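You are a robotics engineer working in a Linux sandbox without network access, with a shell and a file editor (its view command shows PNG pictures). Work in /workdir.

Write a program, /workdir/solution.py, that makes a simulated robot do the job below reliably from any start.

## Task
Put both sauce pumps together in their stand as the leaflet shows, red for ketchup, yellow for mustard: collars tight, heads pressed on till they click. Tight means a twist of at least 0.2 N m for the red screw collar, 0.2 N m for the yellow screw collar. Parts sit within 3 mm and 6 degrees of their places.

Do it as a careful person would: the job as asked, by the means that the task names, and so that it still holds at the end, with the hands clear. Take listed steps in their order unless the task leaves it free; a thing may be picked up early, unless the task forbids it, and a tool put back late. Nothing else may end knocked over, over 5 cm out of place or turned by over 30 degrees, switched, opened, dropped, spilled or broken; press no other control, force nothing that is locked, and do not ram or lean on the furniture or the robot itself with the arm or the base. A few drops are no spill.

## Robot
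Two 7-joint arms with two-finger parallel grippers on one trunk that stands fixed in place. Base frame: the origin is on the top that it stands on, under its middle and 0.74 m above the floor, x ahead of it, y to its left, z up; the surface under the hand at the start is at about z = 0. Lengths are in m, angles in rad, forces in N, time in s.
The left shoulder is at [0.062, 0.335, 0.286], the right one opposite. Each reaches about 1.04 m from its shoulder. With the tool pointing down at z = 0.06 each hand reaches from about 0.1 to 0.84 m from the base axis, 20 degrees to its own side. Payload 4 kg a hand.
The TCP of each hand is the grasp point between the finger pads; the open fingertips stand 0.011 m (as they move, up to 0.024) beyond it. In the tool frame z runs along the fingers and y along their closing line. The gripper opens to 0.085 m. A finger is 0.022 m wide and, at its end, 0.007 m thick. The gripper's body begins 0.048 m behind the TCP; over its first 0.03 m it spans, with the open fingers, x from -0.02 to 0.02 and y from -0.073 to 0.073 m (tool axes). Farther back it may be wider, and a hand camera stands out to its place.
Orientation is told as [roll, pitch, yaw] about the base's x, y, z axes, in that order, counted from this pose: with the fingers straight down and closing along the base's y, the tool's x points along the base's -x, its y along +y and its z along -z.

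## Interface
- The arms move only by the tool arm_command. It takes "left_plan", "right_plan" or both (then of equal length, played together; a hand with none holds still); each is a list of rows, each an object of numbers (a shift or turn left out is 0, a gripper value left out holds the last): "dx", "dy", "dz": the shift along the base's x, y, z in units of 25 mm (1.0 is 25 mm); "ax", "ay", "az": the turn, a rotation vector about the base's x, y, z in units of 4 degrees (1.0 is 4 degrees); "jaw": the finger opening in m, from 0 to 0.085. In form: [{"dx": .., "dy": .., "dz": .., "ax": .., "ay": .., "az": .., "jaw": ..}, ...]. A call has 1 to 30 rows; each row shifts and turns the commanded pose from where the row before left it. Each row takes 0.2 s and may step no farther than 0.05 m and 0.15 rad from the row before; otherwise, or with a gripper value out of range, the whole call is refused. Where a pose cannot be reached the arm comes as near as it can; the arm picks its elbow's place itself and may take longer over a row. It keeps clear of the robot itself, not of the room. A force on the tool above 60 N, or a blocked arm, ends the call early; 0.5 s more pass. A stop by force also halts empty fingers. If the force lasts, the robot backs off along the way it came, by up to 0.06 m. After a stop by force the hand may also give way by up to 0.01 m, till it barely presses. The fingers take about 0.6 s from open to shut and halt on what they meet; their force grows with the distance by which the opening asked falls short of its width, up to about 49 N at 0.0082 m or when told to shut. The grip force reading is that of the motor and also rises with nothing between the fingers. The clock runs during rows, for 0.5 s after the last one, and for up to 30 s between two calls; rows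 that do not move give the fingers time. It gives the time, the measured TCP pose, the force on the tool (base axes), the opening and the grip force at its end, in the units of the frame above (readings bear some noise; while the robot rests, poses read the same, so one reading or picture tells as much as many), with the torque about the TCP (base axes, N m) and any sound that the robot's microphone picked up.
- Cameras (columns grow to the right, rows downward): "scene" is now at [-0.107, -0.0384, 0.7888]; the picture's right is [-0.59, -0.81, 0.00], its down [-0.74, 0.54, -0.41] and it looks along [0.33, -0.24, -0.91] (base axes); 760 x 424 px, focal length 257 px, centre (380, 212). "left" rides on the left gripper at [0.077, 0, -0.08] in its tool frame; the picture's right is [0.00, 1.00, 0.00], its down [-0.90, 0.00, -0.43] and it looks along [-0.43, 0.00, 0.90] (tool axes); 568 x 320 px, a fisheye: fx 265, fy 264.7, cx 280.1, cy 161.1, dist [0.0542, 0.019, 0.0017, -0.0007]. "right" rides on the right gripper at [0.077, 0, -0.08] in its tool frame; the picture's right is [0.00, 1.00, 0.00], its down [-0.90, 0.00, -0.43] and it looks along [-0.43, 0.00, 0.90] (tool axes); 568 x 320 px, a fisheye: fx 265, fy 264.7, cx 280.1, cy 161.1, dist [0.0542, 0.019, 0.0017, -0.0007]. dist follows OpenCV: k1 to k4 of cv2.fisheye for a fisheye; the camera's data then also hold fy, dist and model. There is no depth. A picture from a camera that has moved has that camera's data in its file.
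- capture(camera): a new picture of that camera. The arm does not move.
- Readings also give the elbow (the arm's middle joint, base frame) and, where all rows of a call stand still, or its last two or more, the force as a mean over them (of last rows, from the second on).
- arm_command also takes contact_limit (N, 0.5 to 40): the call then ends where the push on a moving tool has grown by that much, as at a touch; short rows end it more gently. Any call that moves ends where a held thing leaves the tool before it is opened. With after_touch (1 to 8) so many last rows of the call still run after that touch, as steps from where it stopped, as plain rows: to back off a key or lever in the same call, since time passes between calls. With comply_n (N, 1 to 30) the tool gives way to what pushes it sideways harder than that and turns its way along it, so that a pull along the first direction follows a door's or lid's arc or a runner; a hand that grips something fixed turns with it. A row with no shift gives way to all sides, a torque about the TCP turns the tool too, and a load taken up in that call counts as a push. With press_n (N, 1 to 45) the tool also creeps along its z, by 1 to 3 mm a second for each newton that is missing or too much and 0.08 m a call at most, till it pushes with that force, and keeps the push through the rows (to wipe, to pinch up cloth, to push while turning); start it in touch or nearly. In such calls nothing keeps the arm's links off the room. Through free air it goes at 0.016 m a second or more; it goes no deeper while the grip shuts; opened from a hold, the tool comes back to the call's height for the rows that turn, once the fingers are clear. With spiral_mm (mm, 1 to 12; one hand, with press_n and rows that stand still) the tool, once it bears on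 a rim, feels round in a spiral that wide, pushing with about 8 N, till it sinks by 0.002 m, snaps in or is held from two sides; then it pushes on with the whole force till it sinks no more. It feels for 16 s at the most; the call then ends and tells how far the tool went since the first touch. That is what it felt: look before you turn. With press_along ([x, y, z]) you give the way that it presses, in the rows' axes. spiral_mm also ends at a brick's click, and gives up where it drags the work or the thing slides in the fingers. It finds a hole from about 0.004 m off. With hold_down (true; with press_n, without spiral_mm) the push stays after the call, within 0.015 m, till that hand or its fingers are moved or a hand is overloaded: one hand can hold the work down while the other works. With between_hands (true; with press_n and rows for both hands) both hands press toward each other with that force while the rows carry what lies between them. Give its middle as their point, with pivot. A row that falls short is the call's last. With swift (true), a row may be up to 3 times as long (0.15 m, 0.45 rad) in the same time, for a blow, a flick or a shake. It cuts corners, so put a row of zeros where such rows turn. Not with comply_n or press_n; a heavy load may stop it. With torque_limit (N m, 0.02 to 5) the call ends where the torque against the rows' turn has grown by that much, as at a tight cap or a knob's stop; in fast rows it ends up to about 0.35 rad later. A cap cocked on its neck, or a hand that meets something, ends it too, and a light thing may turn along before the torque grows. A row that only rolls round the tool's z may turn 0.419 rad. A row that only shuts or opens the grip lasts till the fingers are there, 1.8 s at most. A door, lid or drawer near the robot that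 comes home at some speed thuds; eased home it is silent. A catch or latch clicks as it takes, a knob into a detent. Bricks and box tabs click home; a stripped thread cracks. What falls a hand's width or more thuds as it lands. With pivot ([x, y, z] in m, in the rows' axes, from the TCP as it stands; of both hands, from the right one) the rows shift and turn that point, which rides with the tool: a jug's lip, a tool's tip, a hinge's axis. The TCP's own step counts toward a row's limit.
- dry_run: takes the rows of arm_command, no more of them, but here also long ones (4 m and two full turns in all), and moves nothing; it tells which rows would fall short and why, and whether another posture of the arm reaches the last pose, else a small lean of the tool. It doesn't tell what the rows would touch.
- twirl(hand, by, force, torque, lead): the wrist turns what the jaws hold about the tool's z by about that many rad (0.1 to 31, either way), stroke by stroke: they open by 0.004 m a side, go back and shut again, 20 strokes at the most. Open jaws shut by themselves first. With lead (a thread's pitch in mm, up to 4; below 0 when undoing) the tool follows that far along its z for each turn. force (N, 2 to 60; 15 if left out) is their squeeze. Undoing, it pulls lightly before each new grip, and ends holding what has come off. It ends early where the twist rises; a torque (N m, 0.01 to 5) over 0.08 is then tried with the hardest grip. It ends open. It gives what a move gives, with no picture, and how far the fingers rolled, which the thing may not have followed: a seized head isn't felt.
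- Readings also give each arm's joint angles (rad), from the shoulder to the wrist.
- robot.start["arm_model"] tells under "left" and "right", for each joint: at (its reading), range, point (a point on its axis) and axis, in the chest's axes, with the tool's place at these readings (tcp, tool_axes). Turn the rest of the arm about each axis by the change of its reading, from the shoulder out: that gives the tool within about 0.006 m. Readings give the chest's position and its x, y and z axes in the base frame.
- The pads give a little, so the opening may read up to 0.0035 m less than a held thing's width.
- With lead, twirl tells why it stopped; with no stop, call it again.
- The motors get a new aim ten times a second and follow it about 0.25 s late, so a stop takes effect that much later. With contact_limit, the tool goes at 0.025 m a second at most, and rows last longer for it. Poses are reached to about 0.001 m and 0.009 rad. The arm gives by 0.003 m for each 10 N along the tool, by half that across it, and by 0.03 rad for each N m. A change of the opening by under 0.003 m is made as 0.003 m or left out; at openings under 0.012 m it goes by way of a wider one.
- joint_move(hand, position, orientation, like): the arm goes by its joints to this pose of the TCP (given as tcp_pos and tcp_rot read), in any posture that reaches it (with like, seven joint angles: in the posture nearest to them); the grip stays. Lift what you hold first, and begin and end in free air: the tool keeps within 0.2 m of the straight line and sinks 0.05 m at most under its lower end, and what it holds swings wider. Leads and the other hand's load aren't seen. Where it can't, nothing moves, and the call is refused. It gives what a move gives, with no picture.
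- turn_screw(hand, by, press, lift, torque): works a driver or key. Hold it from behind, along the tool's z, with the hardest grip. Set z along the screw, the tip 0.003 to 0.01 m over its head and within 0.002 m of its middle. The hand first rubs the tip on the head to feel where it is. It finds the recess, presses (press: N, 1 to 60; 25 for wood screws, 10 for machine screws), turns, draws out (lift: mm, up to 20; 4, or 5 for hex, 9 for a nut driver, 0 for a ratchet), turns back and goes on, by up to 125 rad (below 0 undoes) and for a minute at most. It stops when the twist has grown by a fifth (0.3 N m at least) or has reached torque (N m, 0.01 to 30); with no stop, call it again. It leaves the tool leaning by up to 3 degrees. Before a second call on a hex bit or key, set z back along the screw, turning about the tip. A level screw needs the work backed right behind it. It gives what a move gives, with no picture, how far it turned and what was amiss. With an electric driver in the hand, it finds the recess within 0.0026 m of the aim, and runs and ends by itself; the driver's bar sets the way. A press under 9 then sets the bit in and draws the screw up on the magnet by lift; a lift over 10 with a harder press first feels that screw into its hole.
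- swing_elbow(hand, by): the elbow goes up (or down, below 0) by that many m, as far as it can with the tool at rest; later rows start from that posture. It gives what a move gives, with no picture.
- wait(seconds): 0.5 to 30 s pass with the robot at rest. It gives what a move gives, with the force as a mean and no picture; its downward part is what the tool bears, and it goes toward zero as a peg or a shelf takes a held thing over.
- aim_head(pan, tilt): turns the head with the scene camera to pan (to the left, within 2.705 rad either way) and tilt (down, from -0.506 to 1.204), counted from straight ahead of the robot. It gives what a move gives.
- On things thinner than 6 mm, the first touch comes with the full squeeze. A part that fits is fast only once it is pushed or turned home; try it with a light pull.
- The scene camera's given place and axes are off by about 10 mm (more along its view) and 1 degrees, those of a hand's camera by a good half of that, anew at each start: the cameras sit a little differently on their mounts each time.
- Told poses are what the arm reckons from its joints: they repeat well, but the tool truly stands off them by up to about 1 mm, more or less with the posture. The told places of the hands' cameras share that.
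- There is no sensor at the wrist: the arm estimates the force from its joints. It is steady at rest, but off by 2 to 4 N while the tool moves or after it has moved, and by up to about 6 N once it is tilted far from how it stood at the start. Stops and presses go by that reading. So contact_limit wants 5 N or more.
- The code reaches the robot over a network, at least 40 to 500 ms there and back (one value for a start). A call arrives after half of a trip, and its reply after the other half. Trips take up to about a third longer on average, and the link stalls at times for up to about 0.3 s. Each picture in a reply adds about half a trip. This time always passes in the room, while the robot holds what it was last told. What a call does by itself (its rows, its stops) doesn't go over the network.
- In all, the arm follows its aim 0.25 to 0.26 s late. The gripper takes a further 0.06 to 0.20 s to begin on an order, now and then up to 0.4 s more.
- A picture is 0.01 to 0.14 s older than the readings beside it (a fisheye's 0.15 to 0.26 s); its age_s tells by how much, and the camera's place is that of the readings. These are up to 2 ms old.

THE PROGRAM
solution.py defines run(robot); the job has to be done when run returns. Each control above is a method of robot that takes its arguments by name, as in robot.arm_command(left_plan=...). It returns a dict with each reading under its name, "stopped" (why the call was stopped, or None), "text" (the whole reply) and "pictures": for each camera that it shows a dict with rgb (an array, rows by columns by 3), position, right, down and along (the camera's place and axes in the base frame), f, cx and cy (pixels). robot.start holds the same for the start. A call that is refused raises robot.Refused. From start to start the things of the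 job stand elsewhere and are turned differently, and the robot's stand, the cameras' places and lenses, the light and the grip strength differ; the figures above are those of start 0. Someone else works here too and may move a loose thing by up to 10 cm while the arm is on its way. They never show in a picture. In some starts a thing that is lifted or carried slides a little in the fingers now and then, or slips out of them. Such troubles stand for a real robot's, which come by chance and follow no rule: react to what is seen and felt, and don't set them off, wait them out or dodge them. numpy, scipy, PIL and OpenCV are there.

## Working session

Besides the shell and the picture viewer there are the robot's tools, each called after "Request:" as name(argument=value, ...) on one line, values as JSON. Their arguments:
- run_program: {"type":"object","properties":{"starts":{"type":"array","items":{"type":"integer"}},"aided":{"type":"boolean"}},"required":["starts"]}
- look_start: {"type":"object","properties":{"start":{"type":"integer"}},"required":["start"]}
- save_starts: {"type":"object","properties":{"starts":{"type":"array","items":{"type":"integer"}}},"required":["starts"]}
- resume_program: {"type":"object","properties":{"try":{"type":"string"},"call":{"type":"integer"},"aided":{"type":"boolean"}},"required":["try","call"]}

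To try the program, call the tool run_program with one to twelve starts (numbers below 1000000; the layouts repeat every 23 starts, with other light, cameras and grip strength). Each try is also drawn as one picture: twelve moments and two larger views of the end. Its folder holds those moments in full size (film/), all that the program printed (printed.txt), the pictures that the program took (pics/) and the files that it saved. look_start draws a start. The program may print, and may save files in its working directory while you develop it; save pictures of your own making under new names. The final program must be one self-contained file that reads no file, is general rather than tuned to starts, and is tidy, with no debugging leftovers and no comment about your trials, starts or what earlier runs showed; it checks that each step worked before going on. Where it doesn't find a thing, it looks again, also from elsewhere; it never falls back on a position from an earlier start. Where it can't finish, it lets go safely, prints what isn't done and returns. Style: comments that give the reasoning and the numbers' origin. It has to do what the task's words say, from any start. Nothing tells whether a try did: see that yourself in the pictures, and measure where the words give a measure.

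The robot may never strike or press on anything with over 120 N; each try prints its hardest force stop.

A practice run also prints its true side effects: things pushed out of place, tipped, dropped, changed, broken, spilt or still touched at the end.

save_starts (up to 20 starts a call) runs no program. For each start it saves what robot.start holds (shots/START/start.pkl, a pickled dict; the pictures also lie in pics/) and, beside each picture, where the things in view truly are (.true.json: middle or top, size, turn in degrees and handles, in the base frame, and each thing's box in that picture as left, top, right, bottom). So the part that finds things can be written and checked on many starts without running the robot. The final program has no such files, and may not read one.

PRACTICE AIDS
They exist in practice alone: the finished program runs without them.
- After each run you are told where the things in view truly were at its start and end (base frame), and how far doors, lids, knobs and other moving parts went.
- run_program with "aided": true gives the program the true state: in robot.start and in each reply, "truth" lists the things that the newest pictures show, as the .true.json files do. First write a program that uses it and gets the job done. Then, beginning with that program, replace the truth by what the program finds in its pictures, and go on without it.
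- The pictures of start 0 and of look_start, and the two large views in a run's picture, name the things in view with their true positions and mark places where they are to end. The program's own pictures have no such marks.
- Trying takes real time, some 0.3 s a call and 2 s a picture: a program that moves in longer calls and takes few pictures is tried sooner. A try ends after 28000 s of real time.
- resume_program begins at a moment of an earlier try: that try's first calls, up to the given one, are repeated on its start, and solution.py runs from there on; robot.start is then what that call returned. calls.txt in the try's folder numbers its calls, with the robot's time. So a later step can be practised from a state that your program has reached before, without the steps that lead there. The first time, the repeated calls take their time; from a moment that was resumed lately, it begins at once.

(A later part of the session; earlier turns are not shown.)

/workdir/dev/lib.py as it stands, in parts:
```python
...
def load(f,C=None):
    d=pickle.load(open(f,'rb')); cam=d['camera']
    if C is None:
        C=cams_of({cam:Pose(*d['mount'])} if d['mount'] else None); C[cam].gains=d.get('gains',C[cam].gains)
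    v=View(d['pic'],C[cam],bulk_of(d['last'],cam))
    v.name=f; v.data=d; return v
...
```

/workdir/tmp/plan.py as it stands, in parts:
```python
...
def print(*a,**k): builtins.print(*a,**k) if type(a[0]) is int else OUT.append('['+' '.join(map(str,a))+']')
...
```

```bash
cd /workdir && cat dev/log.py | head -80; grep -c "refused" runs/02[78]_*/log.txt; grep -h "refused" runs/02[78]_*/printed.txt | cut -c1-250
```

```text
# dev only: a log of what the program believes, beside the truth when the run is aided
import time as _time
_LOG = open('log.txt', 'w'); _TRUTH = {}; _CELL = []
def _v(x, k=1000, d=1): return '[' + ' '.join(f'{a:.{d}f}' for a in np.ravel(x) * k) + ']'
def log(*a):
    c = _CELL[0]; print(f"{c.readings['t']:.0f}s #{c.calls} v{getattr(c, 'count', -1)}", *a, file=_LOG, flush=True)
_call = Cell.call
def _logged_call(self, name, **k):
    if not _CELL: _CELL.append(self); self.calls = 0
    self.calls += 1
    try: r = _call(self, name, **k)
    except Trouble:
        if name == 'joint_move': log('    refused', k['hand'], 'from', _v(self.readings[k['hand'] + '_joint angles'], 1, 3), 'to', _v(k['like'], 1, 3), 'other', _v(self.readings[HANDS[k['hand'] == HANDS[0]] + '_joint angles'], 1, 3))
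        raise
    if r.get('truth'): _TRUTH['now'] = r['truth']
    if r.get('stopped') or r.get('heard'): log('   ', name, {a: b for a, b in k.items() if 'plan' not in a and a not in ('position', 'orientation', 'like')}, 'STOP', (lambda s: s[-32:] if 'as was asked' in s or 'asked for' in s else s[:400])(str(r.get('stopped')).split(';')[0]), 'HEARD', r.get('heard'), *[_v(r[h + '_contact_force'], 1) for h in HANDS if h + '_plan' in k or k.get('hand') == h])
    return r
Cell.call = _logged_call
def _true(part, pose=None):
    pose = pose or part.pose
    mid = pose([0, -.0305 if part.kind is HEAD else 0, part.kind.height / 2])
    c = [t for t in _TRUTH.get('now', []) if t['name'].split()[-1] == part.kind.name and (part.colour not in SAUCES or part.colour in t['name'])]
    if not c: return ''
    t = min(c, key=lambda t: np.linalg.norm(t['centre'] - mid))
    return f"err{_v(mid - t['centre'])} tilt {pose.tilt / DEG:.1f}/{t['tilt']}" + (f" yaw {pose.yaw / DEG:.1f}/{t['yaw']}" if part.kind.symmetry else '')
def _wrap(cls, name, after=None, before=None):
    f = getattr(cls, name)
    def g(*a, **k):
        s = before(*a, **k) if before else None
        r = f(*a, **k)
        if after: after(r, s, *a, **k)
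        return r
    setattr(cls, name, g)
def _six(P): return _v(P.p) + _v(turn_vector(P.R), 1 / DEG)
def _lean(v): return f'{np.arccos(np.clip(-v.tool.axis[2], -1, 1)) / DEG:.0f}'
_wrap(Counter, 'survey', lambda r, s, self: log('survey', 'stand', _six(r.pose), 'mounts', *[_six(h.camera.mount) for h in self.cell.hands], 'lost', *self.lost))
_wrap(Counter, 'gather', lambda r, s, self, *a, **k: log('gather', len(s), 'wanted; lost', *self.lost, *([f'| {t} {_v(t.middle, d=0)} {t.pose.tilt / DEG:.0f}' for t in s if t not in self.lost] if len(s) < 8 else [])), lambda self, *a, **k: list(self.lost))
def _rev(r, s, self, t, views):
    sh, n = support(t, views, self.others(t)); log('  review', t, r, f'{sh:.2f}/{n:.0f}', 'moved', _v(t.middle - s), _true(t))
_wrap(Counter, 'review', _rev, lambda self, t, v: t.middle)
_wrap(Job, 'step', None, lambda self, k, s: log('=====', s, k.name, f'cpu {_time.process_time():.0f}'))
_wrap(Job, 'take', lambda r, s, self, v: log(' taken, gap', _v(v.hand.gap)), lambda self, v: log(' take', v.part, v.hand.name, _v(v.part.middle, d=0), 'lean', _lean(v), f'cost {v.cost:.0f} grip {v.grip.cost:.0f} open {v.opening * 1000:.0f}'))
_wrap(Job, 'leave', None, lambda self, v: log(' leave', v.hand.load, 'at', v.place.host, _v(v.place.pose.p, d=0), 'lean', _lean(v), f'drop {v.drop * 1000:.0f}'))
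def _load(r, s, self, h, view):
    t = h.load.at(h.pose @ h.hold); sh, n = support(t, [view], self.cell.things)
    log('  load', f'{sh:.2f}/{n:.0f}', 'moved', _v(h.hold(t.kind.middle) - s(t.kind.middle)), _v(turn_vector(h.hold.R @ s.R.T), 1 / DEG), _true(t))
_wrap(Job, 'review_load', _load, lambda self, h, v: h.hold)
def _host(r, s, self, host, views, *part):
    sh, n = support(r, views, [*part, *self.counter.others(host, *part)])
    log('  host', r, f'{sh:.2f}/{n:.0f}', 'moved', _v(r.pose.p - host.pose.p), f'{(r.pose.yaw - host.pose.yaw) / DEG:.1f}', _true(r))
_wrap(Job, 'sight_host', _host)
_wrap(Job, 'lower', lambda r, s, self, h, goal, *a, **k: log('  lower', r, 'from', s, 'to', _v(h.pose.p - goal.p), 'F', _v(h.read('contact_force'), 1)), lambda self, h, goal, *a, **k: _v(h.pose.p - goal.p) + _v(turn_vector(h.pose.R @ goal.R.T), 1 / DEG) + ' M' + _v(h.read('moment'), 1, 2))
_wrap(Job, 'tip_in', lambda r, s, self, h, goal, *a, **k: log('  tip_in', r, 'to', _v(h.pose.p - goal.p), _v(turn_vector(h.pose.R @ goal.R.T), 1 / DEG), 'F', _v(h.read('contact_force'), 1), 'M', _v(h.read('moment'), 1, 2)))
_wrap(Hand, 'push', lambda r, s, h, f, *a, **k: log('   push', f, *k, s, 'moved', _v(h.pose.p - h._p0), 'F', _v(h.read('contact_force'), 1)), lambda h, f, *a, **k: (setattr(h, '_p0', h.pose.p), 'F' + _v(h.read('contact_force'), 1) + ' M' + _v(h.read('moment'), 1, 2))[1])
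_wrap(Job, 'inspect', lambda r, s, self, h, part, place, *a: log('  inspect', part, r and _six(r), r and _true(part, place.pose @ r)))
_wrap(Job, 'press', lambda h, s, self, head: log('  pressed', self.cell.heard))
_wrap(Job, 'over_pump', None, lambda self, part: log(' over_pump', part))
_wrap(Job, 'check_bore', lambda r, s, self, h, part, b: log('  in bore', part))
_wrap(Job, 'set_down', None, lambda self, h: log(' set_down', h.load))
_init = Trouble.__init__
def _trouble(self, *a):
    _init(self, *a)
    if _CELL: log('TROUBLE', *a)
Trouble.__init__ = _trouble
_wrap(Job, 'hand_over', lambda r, s, self, g: log('  handed over', _v(g.other.gap)), lambda self, g: log(' hand_over', g.load, 'from', g.name))
_wrap(Job, 'drag', lambda r, s, self, v, way: log('  dragged to', _v(v.part.middle, d=0)), lambda self, v, way: log(' drag', v.hand.name, _v(v.part.middle, d=0), 'mouth', _v(v.part.pose.axis, 1, 2), 'lean', _lean(v), 'by', _v(way[-1](v.tool.local(v.part.middle)) - v.part.middle, d=0), f'{turn_vector(way[-1].R @ way[0].R.T)[2] / DEG:.0f}'))
runs/027_start196/log.txt:0
runs/027_start197/log.txt:4
runs/027_start198/log.txt:0
runs/027_start199/log.txt:0
runs/027_start200/log.txt:0
runs/027_start201/log.txt:2
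runs/027_start202/log.txt:0
runs/027_start203/log.txt:10
runs/027_start204/log.txt:26
runs/027_start205/log.txt:0
runs/027_start206/log.txt:4
runs/027_start207/log.txt:6
runs/028_start208/log.txt:0
runs/028_start209/log.txt:0
runs/028_start210/log.txt:0
runs/028_start211/log.txt:0
runs/028_start212/log.txt:0
runs/028_start213/log.txt:0
runs/028_start214/log.txt:0
runs/028_start215/log.txt:16
runs/028_start216/log.txt:12
runs/028_start217/log.txt:0
runs/028_start218/log.txt:4
runs/028_start219/log.txt:0
red head: joint_move was refused: it found no way there; nothing moved
red plunger: joint_move was refused: it found no way there; nothing moved
yellow head: joint_move was refused: it found no way there; nothing moved
yellow jar: joint_move was refused: it found no way there; nothing moved
```

```bash
cd /workdir && grep -h "    refused" runs/02[78]_*/log.txt | cut -c1-190; for r in 027_start203 028_start215 028_start216; do echo $r; grep -n -B3 -A3 "    refused" runs/$r/log.txt | grep -v "refused\|TROUBLE" | cut -c1-150 | head -24; done
```

```text
215s #106 v27     refused right from [0.805 -0.489 -1.065 1.838 0.176 1.665 0.925] to [0.142 -0.930 -0.544 1.590 0.817 1.546 0.732] other [0.340 -0.302 0.935 1.677 -2.700 -1.157 1.169]
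286s #153 v35     refused right from [0.820 0.560 0.265 1.487 -0.913 0.052 0.532] to [1.158 0.204 0.387 2.124 -2.009 -0.508 1.405] other [0.342 -0.302 0.935 1.677 -2.700 -1.157 1.169]
504s #227 v60     refused left from [0.426 1.262 0.463 0.356 -1.154 1.185 1.180] to [0.797 0.790 0.265 1.216 -1.685 0.070 1.042] other [-0.583 -0.136 0.318 1.667 0.073 1.079 2.293]
1259s #746 v161     refused right from [0.337 1.033 -0.300 0.614 -2.655 -1.393 -1.098] to [0.337 0.787 -0.091 0.997 -1.498 -0.072 -1.265] other [-0.422 -0.143 0.450 1.665 0.110 1.087 1.470]
1262s #748 v161     refused right from [0.333 0.911 -0.206 0.805 -2.070 -0.737 -1.182] to [0.337 0.787 -0.091 0.997 -1.498 -0.072 -1.265] other [-0.422 -0.143 0.450 1.665 0.110 1.087 1.470]
1266s #751 v161     refused right from [0.339 0.787 -0.086 0.997 -1.487 -0.070 -1.279] to [0.336 0.541 0.118 1.379 -0.341 1.250 -1.432] other [-0.422 -0.143 0.450 1.665 0.110 1.087 1.470]
1266s #752 v161     refused right from [0.339 0.787 -0.086 0.997 -1.487 -0.070 -1.279] to [0.338 0.664 0.016 1.188 -0.914 0.590 -1.355] other [-0.422 -0.143 0.450 1.665 0.110 1.087 1.470]
1266s #753 v161     refused right from [0.339 0.787 -0.086 0.997 -1.487 -0.070 -1.279] to [0.704 0.727 0.076 1.171 -0.959 0.476 -1.638] other [-0.422 -0.143 0.450 1.665 0.110 1.087 1.470]
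282s #122 v31     refused right from [-2.611 0.403 2.836 1.121 0.325 1.515 -0.871] to [-2.377 1.030 2.389 0.759 0.368 1.622 -0.687] other [-0.595 -0.133 0.307 1.663 0.077 1.080 -0.852]
286s #124 v31     refused right from [-2.063 0.452 2.122 0.951 1.096 1.855 -1.148] to [-2.377 1.030 2.389 0.759 0.368 1.622 -0.687] other [-0.595 -0.133 0.307 1.663 0.077 1.080 -0.852]
288s #126 v31     refused right from [-2.073 0.504 1.703 0.857 1.312 2.019 -1.112] to [-2.377 1.030 2.389 0.759 0.368 1.622 -0.687] other [-0.595 -0.133 0.307 1.663 0.077 1.080 -0.852]
369s #175 v39     refused right from [0.360 1.309 -0.234 0.272 0.410 0.529 -0.216] to [0.003 0.697 -0.108 1.093 1.304 -0.561 -0.615] other [-0.595 -0.133 0.307 1.667 0.077 1.077 -0.853]
373s #177 v39     refused right from [0.175 1.005 -0.192 0.681 0.691 -0.012 -0.236] to [0.003 0.697 -0.108 1.093 1.304 -0.561 -0.615] other [-0.595 -0.133 0.307 1.667 0.077 1.077 -0.853]
865s #444 v89     refused right from [1.250 1.103 0.110 0.429 -0.356 1.677 -1.332] to [1.022 1.044 0.443 0.185 -0.993 0.795 -2.196] other [-0.236 -0.162 0.593 1.663 0.168 1.098 1.417]
871s #447 v89     refused right from [1.016 1.051 0.410 0.169 -0.956 0.799 -2.210] to [0.860 0.892 0.049 0.713 -1.866 -0.092 -1.396] other [-0.236 -0.162 0.593 1.663 0.168 1.098 1.417]
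874s #449 v89     refused right from [0.923 0.972 0.169 0.433 -1.333 0.347 -1.829] to [0.860 0.892 0.049 0.713 -1.866 -0.092 -1.396] other [-0.236 -0.162 0.593 1.663 0.168 1.098 1.417]
1368s #769 v155     refused left from [0.119 0.487 0.401 1.707 -0.925 0.693 -1.831] to [0.903 0.545 0.142 2.033 -1.549 -0.837 0.665] other [0.333 -0.304 0.927 1.681 -2.698 -1.155 1.953]
1368s #770 v155     refused left from [0.119 0.487 0.401 1.707 -0.925 0.693 -1.831] to [0.511 0.516 0.271 1.870 -1.237 -0.072 -0.583] other [0.333 -0.304 0.927 1.681 -2.698 -1.155 1.953]
1374s #773 v155     refused left from [0.518 0.518 0.284 1.868 -1.248 -0.066 -0.572] to [0.903 0.545 0.142 2.033 -1.549 -0.837 0.665] other [0.333 -0.304 0.927 1.681 -2.698 -1.155 1.953]
1374s #774 v155     refused left from [0.518 0.518 0.284 1.868 -1.248 -0.066 -0.572] to [0.710 0.532 0.213 1.951 -1.399 -0.451 0.047] other [0.333 -0.304 0.927 1.681 -2.698 -1.155 1.953]
1376s #776 v155     refused left from [0.871 0.536 0.805 1.833 -1.155 0.209 -0.759] to [1.020 0.744 0.416 1.494 -1.723 -0.734 0.054] other [0.333 -0.304 0.927 1.681 -2.698 -1.155 1.953]
366s #205 v49     refused right from [0.874 0.639 -0.801 1.466 -2.440 -0.876 0.321] to [0.747 0.524 -0.264 1.567 -1.481 0.444 0.454] other [0.380 -0.318 0.948 1.677 -2.672 -1.171 2.710]
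369s #207 v49     refused right from [0.794 0.588 -0.560 1.517 -1.920 -0.230 0.360] to [0.747 0.524 -0.264 1.567 -1.481 0.444 0.454] other [0.380 -0.318 0.948 1.677 -2.672 -1.171 2.710]
215s #115 v31     refused right from [0.719 0.653 0.250 1.286 -1.051 0.134 0.651] to [1.098 0.197 0.301 2.130 -1.986 -0.535 1.375] other [0.243 -0.269 0.892 1.677 -2.761 -1.140 1.223]
564s #337 v71     refused right from [0.386 1.222 0.494 0.653 -0.878 0.030 0.407] to [0.950 0.748 0.059 1.702 -1.793 -1.362 0.713] other [0.319 -0.297 0.923 1.679 -2.712 -1.155 0.391]
564s #338 v71     refused right from [0.386 1.222 0.494 0.653 -0.878 0.030 0.407] to [0.668 0.985 0.277 1.177 -1.336 -0.666 0.560] other [0.319 -0.297 0.923 1.679 -2.712 -1.155 0.391]
1127s #659 v139     refused right from [-2.426 0.044 2.693 0.841 0.815 1.625 -0.087] to [-1.836 0.822 2.306 0.921 0.821 1.583 -0.758] other [-0.759 -0.124 0.173 1.660 0.037 1.082 0.759]
1129s #661 v139     refused right from [-2.101 0.422 2.484 0.881 0.857 1.620 -0.436] to [-1.836 0.822 2.306 0.921 0.821 1.583 -0.758] other [-0.759 -0.124 0.173 1.660 0.037 1.082 0.759]
1131s #663 v139     refused right from [-1.950 0.611 2.370 0.902 0.874 1.616 -0.609] to [-1.836 0.822 2.306 0.921 0.821 1.583 -0.758] other [-0.759 -0.124 0.173 1.660 0.037 1.082 0.759]
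1602s #881 v185     refused left from [0.110 0.414 0.190 1.571 -0.370 1.159 -1.538] to [0.228 0.391 -0.052 1.627 -1.555 0.065 -1.437] other [-0.403 -0.145 0.464 1.665 0.119 1.086 -0.106]
1606s #883 v185     refused left from [0.164 0.403 0.059 1.595 -0.948 0.611 -1.501] to [0.228 0.391 -0.052 1.627 -1.555 0.065 -1.437] other [-0.403 -0.145 0.464 1.665 0.120 1.087 -0.106]
1609s #886 v185     refused left from [0.260 0.391 -0.012 1.623 -1.506 0.073 -1.497] to [0.346 0.369 -0.294 1.683 -2.739 -1.028 -1.336] other [-0.403 -0.145 0.464 1.665 0.120 1.086 -0.106]
1609s #887 v185     refused left from [0.260 0.391 -0.012 1.623 -1.506 0.073 -1.497] to [0.303 0.380 -0.153 1.653 -2.123 -0.478 -1.416] other [-0.403 -0.145 0.464 1.665 0.120 1.086 -0.106]
1609s #888 v185     refused left from [0.260 0.391 -0.012 1.623 -1.506 0.073 -1.497] to [0.802 0.252 0.891 1.930 -0.363 0.834 -2.608] other [-0.403 -0.145 0.464 1.665 0.120 1.086 -0.106]
344s #186 v45     refused right from [1.089 0.511 -0.518 1.503 -2.772 -0.955 -0.391] to [1.091 0.395 0.060 1.660 -1.544 -0.044 -1.532] other [0.318 -0.297 0.927 1.679 -2.716 -1.154 1.967]
347s #188 v45     refused right from [1.082 0.454 -0.241 1.585 -2.142 -0.499 -0.976] to [1.091 0.395 0.060 1.660 -1.544 -0.044 -1.532] other [0.318 -0.297 0.927 1.679 -2.716 -1.154 1.967]
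351s #191 v45     refused right from [1.065 0.396 0.023 1.662 -1.508 -0.059 -1.557] to [1.093 0.280 0.639 1.817 -0.317 0.866 -2.673] other [0.318 -0.298 0.927 1.679 -2.716 -1.154 1.967]
351s #192 v45     refused right from [1.065 0.396 0.023 1.662 -1.508 -0.059 -1.557] to [1.079 0.338 0.331 1.740 -0.912 0.404 -2.115] other [0.318 -0.298 0.927 1.679 -2.716 -1.154 1.967]
351s #193 v45     refused right from [1.065 0.396 0.023 1.662 -1.508 -0.059 -1.557] to [1.309 0.185 0.252 1.915 -0.343 1.005 -1.673] other [0.318 -0.298 0.927 1.679 -2.716 -1.154 1.967]
351s #194 v45     refused right from [1.065 0.396 0.023 1.662 -1.508 -0.059 -1.557] to [1.187 0.290 0.137 1.788 -0.925 0.473 -1.615] other [0.318 -0.298 0.927 1.679 -2.716 -1.154 1.967]
366s #201 v47     refused right from [0.093 1.000 -0.208 0.942 -2.477 -0.506 -0.660] to [0.414 0.816 -0.084 1.328 -1.820 0.145 -0.907] other [0.295 -0.284 0.916 1.677 -2.728 -1.148 0.408]
370s #204 v47     refused right from [0.421 0.815 -0.068 1.330 -1.836 0.157 -0.895] to [0.735 0.633 0.040 1.713 -1.164 0.796 -1.153] other [0.295 -0.284 0.916 1.677 -2.728 -1.148 0.408]
027_start203
234-1259s #745 v161  taken, gap [34.8]
235-1259s #745 v161  leave red head at red plunger [532 -108 163] lean 15 drop 0
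244-1266s #752 v161  leave red head at head [358 198 0] lean 15 drop 0
247-1277s #759 v162   load 0.88/49 moved [-0.4 0.3 0.0] [0.0 0.0 -0.2] 
248-1277s #759 v162   host head 0.01/67 moved [0.0 0.0 0.0] 0.0 
249-1279s #762 v163   load 0.82/49 moved [0.1 -0.1 0.0] [-0.0 0.0 0.1] 
028_start215
205-1118s #657 v139 ===== red collar cpu 184
206-1118s #657 v139  take red collar left [733 206 12] lean 0 cost 0 grip 1 open 64
213-1150s #673 v140   review red collar True 0.85/91 moved [-0.3 -0.2 0.1] 
214-1155s #676 v141   review red collar True 0.86/148 moved [-0.1 0.6 -0.0] 
215-1160s #680 v142   review red collar True 0.83/151 moved [0.1 -0.3 -0.0] 
--
279-1602s #880 v185  taken, gap [35.3]
280-1602s #880 v185  leave yellow head at yellow plunger [497 149 163] lean 15 drop 0
289-1609s #887 v185  leave yellow head at head [498 278 0] lean 15 drop 0
292-1620s #894 v186   load 0.61/55 moved [0.3 -0.5 0.1] [0.4 -0.2 -0.8] 
293-1620s #894 v186   host head 0.02/65 moved [0.0 0.0 0.0] 0.0 
294-1623s #897 v187   load 0.65/59 moved [1.3 0.3 0.3] [0.6 -0.0 -2.3] 
028_start216
36-344s #185 v45  taken, gap [58.1]
37-344s #185 v45  leave jar at stand [458 -34 6] lean 15 drop 0
46-351s #192 v45  leave jar at jar [140 60 0] lean 14 drop 0
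51-361s #200 v46   load 0.76/106 moved [0.1 -0.0 -0.0] [-0.3 -0.1 0.3] 
52-361s #200 v46   host jar 0.30/95 moved [0.0 0.0 0.0] 0.0 
53-363s #203 v47   load 0.67/112 moved [0.2 -0.1 0.1] [0.1 0.3 -0.3] 
```

```bash
cd /workdir && ls runs/028_start216 | head -8; ls runs/028_start216 | tail -5; sed -n 180,196p runs/028_start216/calls.txt | cut -c1-330
```

```text
calls.txt
film
film.png
log.txt
pics
printed.txt
solution.py
v000.pkl
v195.pkl
v196.pkl
v197.pkl
v198.pkl
v199.pkl
180 337.9 s arm_command
181 339.6 s arm_command
182 340.9 s arm_command
183 342.9 s arm_command
184 344.1 s wait
185 344.3 s capture
186 347.2 s joint_move
187 349.0 s joint_move
188 350.7 s joint_move
189 353.2 s joint_move
190 354.8 s joint_move
191 357.4 s joint_move
192 359.5 s arm_command
193 360.7 s wait
194 360.9 s capture
195 361.9 s arm_command
196 363.2 s wait
```

```bash
cd /workdir && cat dev/rec.py | head -30; cat > tmp/flips.py <<'E'
import pickle,glob,sys,numpy as np
sys.path.insert(0,'/workdir')
import solution
import __main__
for k in dir(solution):
    if not k.startswith('__'): setattr(__main__,k,getattr(solution,k))
E
python3 - <<'E'
import pickle
try:
    d=pickle.load(open('/workdir/runs/028_start216/v045.pkl','rb')); print(type(d), d.keys() if hasattr(d,'keys') else len(d))
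except Exception as e: print(e)
E
cat tmp/fake.py | head -50
```

```text
# dev only: record every picture with the readings
import pickle as _pk
_photo = Cell.photograph
def _rec(self, camera):
    cap = self.robot.capture
    box_ = {}
    class _R:
        def __getattr__(s, k): return getattr(robot0, k)
        def capture(s, **k):
            box_['r'] = cap(**k); return box_['r']
    robot0, self.robot = self.robot, _R()
    try: v = _photo(self, camera)
    finally: self.robot = robot0
    self.count = getattr(self, 'count', -1) + 1
    pic = dict(box_['r']['pictures'][camera.name]); pic['rgb'] = np.array(pic['rgb'], np.uint8)
    v.name = f'v{self.count:03d}'
    _pk.dump(dict(pic=pic, camera=camera.name, last={k: x for k, x in self.readings.items() if k not in ('pictures', 'text')}, truth=box_['r'].get('truth'),
                  mount=(camera.mount.p, camera.mount.R), gains=camera.gains,
                  things=[(t.kind.name, t.colour, t.pose.p, t.pose.R) for t in self.things],
                  holds={h.name: (h.load.kind.name, h.load.colour, h.hold.p, h.hold.R) for h in self.hands if h.load}), open(v.name + '.pkl', 'wb'))
    return v
Cell.photograph = _rec
<class 'dict'> dict_keys(['pic', 'camera', 'last', 'truth', 'mount', 'gains', 'things', 'holds'])
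exec(open('/workdir/dev/lib.py').read())
class Fake:
    class Refused(Exception): pass
    def __init__(s,L): s.start=dict(start_of(L))
def setq(cell,hand,q):
    P=hand.arm.pose(q); r=cell.readings
    r[hand.name+'_joint angles']=q; r[hand.name+'_tcp_pos']=P.p; r[hand.name+'_tcp_rot']=Rotation.from_matrix(P.R@TOOL_DOWN).as_euler('xyz'); hand.aim=P
def job_at(f):
    v=load(f); L=int(f.split('start')[1].split('/')[0])%23
    job=Job(Fake(L)); job.cell.readings=dict(job.cell.readings); job.cell.readings.update(v.data['last']); job.cell.things=things_of(v); job.cell.floor=TRAVEL_HEIGHT
    job.stand=[t for t in job.cell.things if t.kind is STAND][0]; job.counter.hull=Delaunay(np.vstack([t.skin[:,:2] for t in job.cell.things]))
    for h in job.cell.hands: h.aim=h.pose
    return job,v
def layout(L):
    job=Job(Fake(L)); K={k.name:k for k in (*STEPS,STAND,LEAFLET)}
    job.cell.things=[Thing(K.get(n) or BOARDS[b],Pose(p,R),c) for n,b,c,p,R in pickle.load(open(f'/workdir/tmp/things{L}.pkl','rb'))]
    job.counter.hull=Delaunay(np.vstack([t.skin[:,:2] for t in job.cell.things])); job.cell.floor=TRAVEL_HEIGHT
    job.stand=[t for t in job.cell.things if t.kind is STAND][0]
    return job
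```

```bash
cd /workdir && cat src/65_plan.py
```

```text
# ---------------------------------------------------------------- grips, places, and the choice among them

FINGER_ROOM = 0.0014  # the least room round a finger; the ball's tee leaves little more
TAKING = ((0.020, 0), (0.009, 4))  # how much wider than a part the fingers come down, and what that costs
LETTING_GO = 0.009
HANDS_APART = 0.007  # the least room between the two grippers on one part
MEETING = (0.45, -0.05, 0.42), (0.7, 0.05, 0.45)  # the corners of the space where they meet, clear above all things
WAITING = 0.16  # how far back along itself a tool is clear of the other arm's bulk
DRAGGING = 0.07  # the widest opening with which both fingertips stay on a jar's side, whichever way they are turned
WOBBLE = 0.01  # a dragged jar turns with the fingertips only while it slides, so it is led in circles of this radius
BLOCKER_COST = 100  # costs are about seconds, and clearing a thing away takes a minute and has its risks


class Grip:
    """The tool's pose in a part's frame, and the width between the pads. A `proven` one holds the part already."""

    def __init__(self, tool, width, cost=0.0, proven=False):
        self.tool, self.width, self.cost, self.proven = tool, width, cost, proven


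def side_grips(kind, width, band, heights, headings=(0,), spots=(0,), cost=0, upended=False):
    """The ways to close the pads on the band of a part between two heights; in mm and degrees.

    The tool leans about its closing line; `heights` are those of the pads' lowest corner, `spots` lie along y.
    """
    part = Thing(kind, Pose(kind.height * EZ, TOOL_DOWN) if upended else Pose())
    line = np.outer(np.arange(band[0] + 0.5, band[1]), EZ)
    links = gripper(width * MM)[gripper(width * MM)[:, 2] < fingertip(width * MM) - 0.055]  # they mustn't touch first
    for lean, (k, height), beyond in itertools.product(range(-90, 91, 15), enumerate(heights), (7, 4, 0, -3)):
        middle = (-np.sign(lean) * beyond, 0, height + 11 * abs(np.sin(lean * DEG)))
        tips = Pose(middle, turn(lean * DEG * EY) @ TOOL_DOWN)
        across, _, behind = tips.local(line).T
        touch = ((np.abs(across) < 9) & (behind < -2) & (behind > -35)).sum()  # a pad is 22 by 37 mm
        if touch < min(len(line), 3) or beyond and not lean:
            continue
        price = cost + 1.5 * k + 0.12 * abs(lean) + 0.0018 * lean ** 2 + 0.05 * abs(beyond)
        price += 6 * max(1 - touch / min(len(line), 12), 0)
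        tcp = Pose(tips.p * MM - fingertip(width * MM) * tips.axis, tips.R)
        for heading, spot in itertools.product(headings, spots):
            tool = Pose.flat(0, spot * MM, 0, heading * DEG) @ tcp
            opened, shut = (placed(balls, tool) for balls in (gripper((width + 6) * MM), links))
            if clearance(opened, [part], -1) > FINGER_ROOM and clearance(shut, [part], -1) > 0.004:
                yield Grip(part.pose.inverse() @ tool, width * MM, price + 0.1 * abs(spot))


@functools.cache
def grips(kind):
    """All grips on a kind of part, the best first. The widths are what the fingers read."""
    ways = {JAR: [dict(width=58, band=(60, 100), heights=(70, 82), headings=(90,), spots=(0, -25, 25)),
                  dict(width=2.5, band=(80, 100), heights=(85,), spots=(-53.8, 53.8), cost=12),  # by an end wall
                  dict(width=58, band=(60, 100), heights=(76,), headings=(90,), upended=True)],
            LID: [dict(width=35.6, band=(10, 25), heights=(12,), headings=range(0, 180, 15)),
                  dict(width=58, band=(15, 19), heights=(10,), headings=(90,), spots=(0, -25, 25), upended=True)],
            BARREL: [dict(width=33.5, band=(110, 113), heights=(104, 98))],
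            BALL: [dict(width=12, band=(3, 9), heights=(1, 2))],
            SPRING: [dict(width=17.6, band=(0, 40), heights=(28, 22))],
            PLUNGER: [dict(width=10.5, band=(11, 66), heights=(45, 35, 28, 13)),
                      dict(width=10.5, band=(0, 55), heights=(30, 22), upended=True)],
            COLLAR: [dict(width=44.5, band=(0, 18), heights=(5, 9)),
                     dict(width=18.5, band=(18, 24), heights=(19.3,), cost=12),  # by its boss, in a bay
                     dict(width=44.5, band=(6, 24), heights=(12,), upended=True)],
            HEAD: [dict(width=35.5, band=(25, 30), heights=(12, 18), headings=range(0, 360, 15)),
                   dict(width=27.8, band=(0, 14), heights=(-10,), headings=(0, 180)),  # below its spout, when it lies
                   dict(width=27.8, band=(5, 30), heights=(18,), headings=range(0, 360, 30), upended=True)]}
    return sorted((grip for way in ways[kind] for grip in side_grips(kind, **way)), key=lambda grip: grip.cost)


def equivalents(pose, kind):
    """The poses in which a thing of this kind looks the same. A round one that lies has its y level in the first."""
    n, first = (kind.symmetry, 0) if kind.symmetry else (18, np.arctan2(pose.R[2, 1], pose.R[2, 0]))
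    poses = [pose @ Pose(R=turn((first + 2 * np.pi * k / n) * EZ)) for k in range(n)]
    if kind is SPRING and pose.tilt > 45 * DEG:  # its ends are alike
        poses += [pose @ Pose(kind.height * EZ, TOOL_DOWN) for pose in poses]
    return poses


def takeovers(part, tool, width):
    """The grips with which a second hand can take a part over from this tool, and then stand it on its foot.

    Yields each with the second tool's pose relative to the first.
    """
    def swept(pose, width):
        balls = np.vstack([gripper(width), gripper(width + TAKING[0][0])])
        return np.vstack([placed(balls, pose.shifted(-back * pose.axis)) for back in (0, 0.02, 0.05)])

    first = swept(tool, width)
    for grip in (grip for grip in grips(part.kind) if grip.cost < 8 and grip.tool.axis[2] < -0.8):
        for other in (pose @ grip.tool for pose in equivalents(part.pose, part.kind)):
            second = swept(other, grip.width)
            if (cdist(first[:, :3], second[:, :3]) - first[:, 3:] - second[:, 3]).min() > HANDS_APART:
                yield grip, tool.inverse() @ other


class Place:
    """Where a part goes: upright, `depth` below a point of its host, the mouth. In mm and degrees.

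    A part's `skirt` passes the mouth before anything can touch. The part may be let go up to `drop` above its place,
    by a tool that leans by up to `lean`. A push fit is pressed home with `push`, in N. With `rest`, it lies down.
    """

    def __init__(self, host, mouth, depth, skirt=0, drop=0, lean=90, push=0, yaw=None, rest=Pose()):
        self.host, self.mouth, self.depth, self.skirt = host, np.multiply(mouth, MM), depth * MM, skirt * MM
        self.drop, self.lean, self.push, self.yaw, self.rest = drop * MM, lean * DEG, push, yaw, rest

    @property
    def pose(self):
        upright = Pose.flat(*self.host.pose.p, self.host.pose.yaw)
        return Pose.flat(*upright(self.mouth) - (self.depth + self.skirt) * EZ,
                         upright.yaw if self.yaw is None else self.yaw) @ self.rest

    @property
    def aside(self):
        """How far the mouth of a leaning host lies beside the place."""
        return (self.host.pose(self.mouth) - (self.pose @ self.rest.inverse()).p) * [1, 1, 0]

    def pose_near(self, pose, kind):
        """Of the equivalent poses in this place, the one that is least turned from a given one."""
        twist = (self.pose.inverse() @ pose).yaw
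        if kind.symmetry:
            twist = round(twist * kind.symmetry / (2 * np.pi)) * 2 * np.pi / kind.symmetry
        return self.pose @ Pose(R=turn(twist * EZ))


class Visit:
    """A way straight down to a tool pose and up again, to take a part or to leave it."""

    def __init__(self, part, grip, tool, opening, cost, place=None, drop=0.0):
        self.part, self.grip, self.tool, self.opening = part, grip, tool, opening
        self.cost, self.place, self.drop = cost, place, drop
        self.hand = self.top = self.posture = None
        self.blockers, self.seconds = [], 0.0
        # A finger gets into the mouth of a lying jar only along itself, from this far off.
        self.entry = -0.04 * tool.axis * (part.kind is JAR and grip.width < 0.01 and part.pose.lies)


class Planner:
    """Chooses hand and grip for one part. `loose` things may be cleared out of the way; all others stay."""

    def __init__(self, cell, part, loose, imagined=()):
        self.cell, self.part = cell, part
        self.loose = [thing for thing in loose if thing is not part]
        self.fixed = [thing for thing in [*cell.things, *imagined] if thing is not part and thing not in loose]
        self.trunk = [MAST, *(hand.base for hand in cell.hands)]
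        self.robot = {hand: [MAST, hand.other.base, hand.other.bulk(hand.other.parking())] for hand in cell.hands}

    def _crowding(self, tools, part, grip, opening):
        """For each tool pose, what it costs to have the fingers there, open and shut; infinite if they can't be."""
        p, R = np.array([tool.p for tool in tools]), np.array([tool.R for tool in tools])
        opened, shut = (carried(gripper(gap), p, R) for gap in (opening, grip.width))
        both = np.hstack([opened, shut])
        arm = carried(np.vstack([gripper(opening), WRIST]), p, R)
        fixed = np.min([clearance(both, self.fixed, 0, 0.01),
                        clearance(opened, [] if grip.proven else [part], 0, 0.01),
                        clearance(arm, self.trunk, -1, 0.012) - 0.007], 0)
        loose = clearance(both, self.loose, -1, 0.012)
        beside = clearance(both, [thing for thing in self.fixed if thing.kind in (STAND, LEAFLET)], -1, 0.008)
        cost = 600 * (0.012 - loose.clip(0)) + 600 * (0.008 - beside) + BLOCKER_COST * (loose < 0.003)
        return np.where(fixed > FINGER_ROOM, cost + self.cell.waver(len(tools)), np.inf)

    def _usable(self, pose, grip, lean):
        tools = [turned @ grip.tool for turned in equivalents(pose, self.part.kind)]
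        return [tool for tool in tools if -tool.axis[2] > np.cos(lean + 5 * DEG)
                and any(hand.arm.spans(tool) for hand in self.cell.hands)]

    def takings(self, grip):
        """The ways to take the part with a grip, as far as the gripper alone decides."""
        tools, visits = self._usable(self.part.pose, grip, 75 * DEG), []
        for margin, price in TAKING if tools else ():
            opening = min(grip.width + margin, OPEN)
            visits += [Visit(self.part, grip, tool, opening, cost + price + 20 * (1 + tool.axis[2]))
                       for tool, cost in zip(tools, self._crowding(tools, self.part, grip, opening)) if cost < np.inf]
        return visits

    def leavings(self, grip, places):
        """Likewise to leave it, from the least height at which the fingers have room."""
        visits, opening = [], grip.width + LETTING_GO
        for place in places:
            tools, part = self._usable(place.pose, grip, place.lean), self.part.at(place.pose)
            for drop in np.arange(0, place.drop + MM / 2, MM) if tools else ():
                raised = [tool.shifted(drop * EZ) for tool in tools]
                if place.drop and self._crowding(raised[:1], part, grip, opening)[0] == np.inf:
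                    continue
                visits += [Visit(part, grip, tool, opening, cost, place, drop)
                           for tool, cost in zip(raised, self._crowding(raised, part, grip, opening)) if cost < np.inf]
                break
        return visits

    def _complete(self, hand, visit, posture):
        """The visit with the arm's way up from this posture, and what stands in that way; None if there is none."""
        grip, tool = visit.grip, visit.tool
        load = self.part.at(grip.tool.inverse()).balls
        fingers = np.vstack([gripper(visit.opening), gripper(grip.width)])
        rises = np.arange(0, 0.3, 0.01)
        p, R = tool.p + visit.entry + np.outer(rises, EZ), np.tile(tool.R, (len(rises), 1, 1))
        everything = carried(np.vstack([gripper(OPEN), fingers, load]), p, R)
        free = clearance(everything, self.fixed + self.loose, -1, 0.03) > TRAVEL_ROOM + 0.002
        free &= clearance(carried(fingers, p, R), [visit.part], 0, 0.03) > TRAVEL_ROOM
        free &= rises > (visit.place.depth - visit.drop + 0.025 if visit.place else 0)
        for floor, price in ((self.cell.floor, 0), (0.06, 15)):  # at full stretch the arm can't go straight up so far
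            high = free & (clearance(everything, [], floor) > TRAVEL_ROOM + 0.002)
            n = high.argmax() + 1
            path = hand.arm.follow(posture, [Pose(p[n - 1], tool.R)]) if high.any() else None
            if path is not None:
                break
        else:
            return None
        to_robot = hand.room(path, fingers, self.robot[hand], -1).min()
        if to_robot < 0.008:
            return None
        column = carried(fingers, p[:n], R[:n])
        beside_part = clearance(column[:, :len(fingers) // 2], [] if grip.proven else [visit.part]).min()
        if min(clearance(column, self.fixed).min(), beside_part) < FINGER_ROOM:
            return None
        links = hand.arm.link_balls(path)[:, 3:]
        if clearance(links, self.fixed).min() < 0.01:
            return None
        swept = np.hstack([column, carried(load, p[:n], R[:n])])[0 if visit.place else 1:]
        done = copy.copy(visit)
        done.hand, done.top, done.posture = hand, Pose(p[n - 1], tool.R), path[-1]
        done.blockers = [thing for thing in self.loose if min(clearance(links, [thing], -1).min() - 0.007,
                                                              clearance(column, [thing], -1).min(),
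                                                              clearance(swept, [thing], -1).min() + 0.002) < 0.003]
        done.cost = visit.cost % BLOCKER_COST + BLOCKER_COST * len(done.blockers)
        done.cost += price + 300 * max(0.04 - to_robot, 0)
        return done

    def best_visit(self, hand, visits, near, limit=np.inf):
        """The visit that is best for a hand that comes from the posture `near`."""
        visits = sorted((visit for visit in visits if visit.cost < limit and hand.arm.spans(visit.tool)),
                        key=lambda visit: visit.cost)[:36]
        found = hand.arm.postures([visit.tool for visit in visits], near, 8)
        options = [(visit.cost + seconds, seconds, visit, q)
                   for visit, postures in zip(visits, found) for seconds, q in postures]
        best = None
        for total, seconds, visit, q in sorted(options, key=lambda option: option[0])[:25]:
            if best and total >= best.cost + best.seconds:
                break
            done = self._complete(hand, visit, q)
            if done and (not best or done.cost + seconds < best.cost + best.seconds):
                best, done.seconds = done, seconds
        return best

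    def can_take(self):
        return any(self.best_visit(hand, takings, hand.joints)
                   for grip in grips(self.part.kind) for takings in [self.takings(grip)] for hand in self.cell.hands)

    def transfer(self, places):
        """The best pair of visits that takes the part to one of the places; None if there is none."""
        options = [(grip.cost + min(visit.cost for visit in takings), grip, takings)
                   for grip in grips(self.part.kind)
                   if any(-grip.tool.axis[2] > np.cos(place.lean + DEG) for place in places)
                   for takings in [self.takings(grip)] if takings]
        best, best_total, limit = None, np.inf, np.inf
        for cost, grip, takings in sorted(options, key=lambda option: option[0]):
            if cost > limit:
                break
            leavings = self.leavings(grip, places)
            if cost + min((visit.cost for visit in leavings), default=np.inf) >= limit:
                continue
            for hand in self.cell.hands:
                take = self.best_visit(hand, takings, hand.joints, limit - grip.cost)
                leave = take and self.best_visit(hand, leavings, take.posture, limit - grip.cost - take.cost)
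                if leave:
                    cost = grip.cost + take.cost + leave.cost
                    total = cost + 0.5 * (take.seconds + leave.seconds + 8 * (not hand.other.parked))
                    if total < best_total:
                        best, best_total, limit = (take, leave), total, min(limit, cost + 2)
        return best

    def _slid(self, shift, angle=0.0):
        """The motion over the counter that turns the part about its middle, and shifts it."""
        return Pose().turned(angle * EZ, self.part.middle).shifted(shift)

    def _slides(self, on_counter):
        """The shifts, each followed by a turn, for which a lying part has room: (shift, angle, what is in the way)."""
        things = [*self.trunk, *self.fixed, *self.loose]
        now, flat, found = self.part.balls[None], settled(self.part, []).balls, []
        leeway = {thing: min(clearance(now, [thing], -1)[0] - 0.001, 0.004) for thing in things}  # it may touch some

        def struck(balls, motions, room=None):
            swept = np.array([placed(balls, motion) for motion in motions])
            return {thing for thing in things if clearance(swept, [thing], -1).min() < (room or leeway[thing])}

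        ways = turn(np.outer(np.arange(0, 360, 30) * DEG, EZ)) @ EX
        for shift in filter(on_counter, [0 * EX, *(far * way for far in (0.03, 0.06, 0.1, 0.16) for way in ways)]):
            along = struck(now[0], map(self._slid, np.linspace(0, shift, 12)))
            along |= struck(flat, [self._slid(shift)], 0.004)
            found += [(shift, 0, along)] * bool(shift.any())
            for way in (-DEG, DEG):
                swept = along
                for angle in range(30, 181, 30):
                    turns = [self._slid(shift, way * (angle - back)) for back in (0, 10, 20)]
                    swept = swept | struck(flat, turns, WOBBLE + 0.004)
                    found.append((shift, way * angle, swept))

        def cost(slide):
            shift, angle, blockers = slide
            return 150 * np.linalg.norm(shift) + 15 * abs(angle) + BLOCKER_COST * len(blockers)

        return sorted((slide for slide in found if slide[2] <= set(self.loose)), key=cost)

    def drag(self, on_counter):
        """How to drag a jar that lies on its broad side toward where a hand can take it, by pressing on its top.

        Returns a visit to its top and the tool's way from there; None if there is none.
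        """
        up = self.part.pose.R[:, 0] * np.sign(self.part.pose.R[2, 0])
        top, visits = Pose(self.part.middle + (JAR.solids[0].a + 0.006) * up, turn_onto(EZ, up)), []
        for lean, heading in itertools.product((0, 20, -20, 40, -40, 55, -55, 70), range(0, 360, 30)):
            tips = top @ Pose(R=turn(heading * DEG * EZ) @ turn(lean * DEG * EY) @ TOOL_DOWN)
            tool = tips @ Pose((0.011 * np.sign(lean), 0, -fingertip(DRAGGING)))  # on the tips' lower corners
            grip = Grip(self.part.pose.inverse() @ tool, DRAGGING)
            visit = Visit(self.part, grip, tool, DRAGGING, self._crowding([tool], self.part, grip, DRAGGING)[0])
            visits += filter(None, (self.best_visit(hand, [visit], hand.joints) for hand in self.cell.hands))
            if len(visits) > 30:
                break
        visits.sort(key=lambda visit: visit.cost + 0.5 * visit.seconds + 10 * visit.tool.axis[2])
        there, flat = copy.copy(self), settled(self.part, [])
        for shift, angle, blockers in self._slides(on_counter) if visits else ():
            there.part = flat.at(self._slid(shift, angle) @ flat.pose)
            for most in (30, 15) if there.can_take() else ():  # rows of 2 degrees; a wider turn takes several drags
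                motions = [self._slid(step) for step in np.linspace(0, shift, int(np.linalg.norm(shift) / 0.008) + 1)]
                motions += [self._slid(shift + WOBBLE * turn(36 * k * DEG * EZ) @ EX, np.sign(angle) * 2 * k * DEG)
                            for k in range(1, min(round(abs(angle) / DEG / 2), most) + 1)]
                for visit in visits:
                    hand, way = visit.hand, [motion @ visit.tool for motion in motions]
                    ends = [way[-1].shifted(visit.top.p - visit.tool.p)]
                    path = hand.arm.follow(visit.posture, way[::2] + ends) if all(map(hand.arm.spans, way)) else None
                    obstacles = [*self.robot[hand], *self.fixed, *(set(self.loose) - {*blockers, *visit.blockers})]
                    if path is not None and hand.room(path, gripper(DRAGGING), obstacles, 0).min() > 0.012:
                        visit.blockers += blockers
                        return visit, way
        return None

    def first_half(self):
        """The best visit that takes the part so that the other hand can take it over; None if there is none."""
        visits = [visit for grip in grips(self.part.kind) for takings in [self.takings(grip)]
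                  for visit in sorted(takings, key=lambda visit: visit.cost)[:4]]
        for visit in sorted(visits, key=lambda visit: visit.cost + 0.3 * visit.grip.cost):
            takes = [take for hand in self.cell.hands if (take := self.best_visit(hand, [visit], hand.joints))]
            if takes and any(takeovers(self.part, visit.tool, visit.grip.width)):
                return min(takes, key=lambda take: take.cost + take.seconds)
        return None

    def meeting(self, giver):
        """How the other hand takes the load over: its grip, its pose relative to the giver, and the two postures."""
        taker, side = giver.other, np.sign(giver.arm.shoulder[1])

        def faces(pose, way):
            return way * pose.axis[1] > 0.5 and pose.axis[2] < 0.1 and pose.axis[0] > -0.2

        def drawn_back(hand, q):
            return hand.arm.follow(q, [hand.arm.pose(q) @ Pose(-WAITING * EZ)])

        held = self.part.at(giver.pose @ giver.hold)
        for grip, offset in itertools.islice(takeovers(held, giver.pose, giver.gap), 6):
            turns = Rotation.from_quat(self.cell.rng.normal(size=(3000, 4))).as_matrix()
            poses = [Pose(self.cell.rng.uniform(*MEETING), R) for R in turns]
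            poses = [pose for pose in poses if faces(pose, -side) and faces(pose @ offset, side)][:50]
            found = zip(giver.arm.postures(poses, giver.joints, 6),
                        taker.arm.postures([pose @ offset for pose in poses], taker.joints, 6))
            pairs = sorted(((a[0], b[0]) for a, b in found if a and b), key=lambda pair: pair[0][0] + pair[1][0])
            for (_, q), (_, q_taker) in pairs:
                leaving, coming = drawn_back(giver, q), drawn_back(taker, q_taker)
                if leaving is not None and coming is not None and all(
                        hand.room(path[-1:], gripper(OPEN), [MAST, hand.other.bulk(other)])[0] > TRAVEL_ROOM
                        for hand, path, other in ((giver, leaving, q_taker), (taker, coming, q))):
                    return grip, offset, q, coming[-1]
        raise Trouble(f"the hands can't meet to pass the {self.part}")
```

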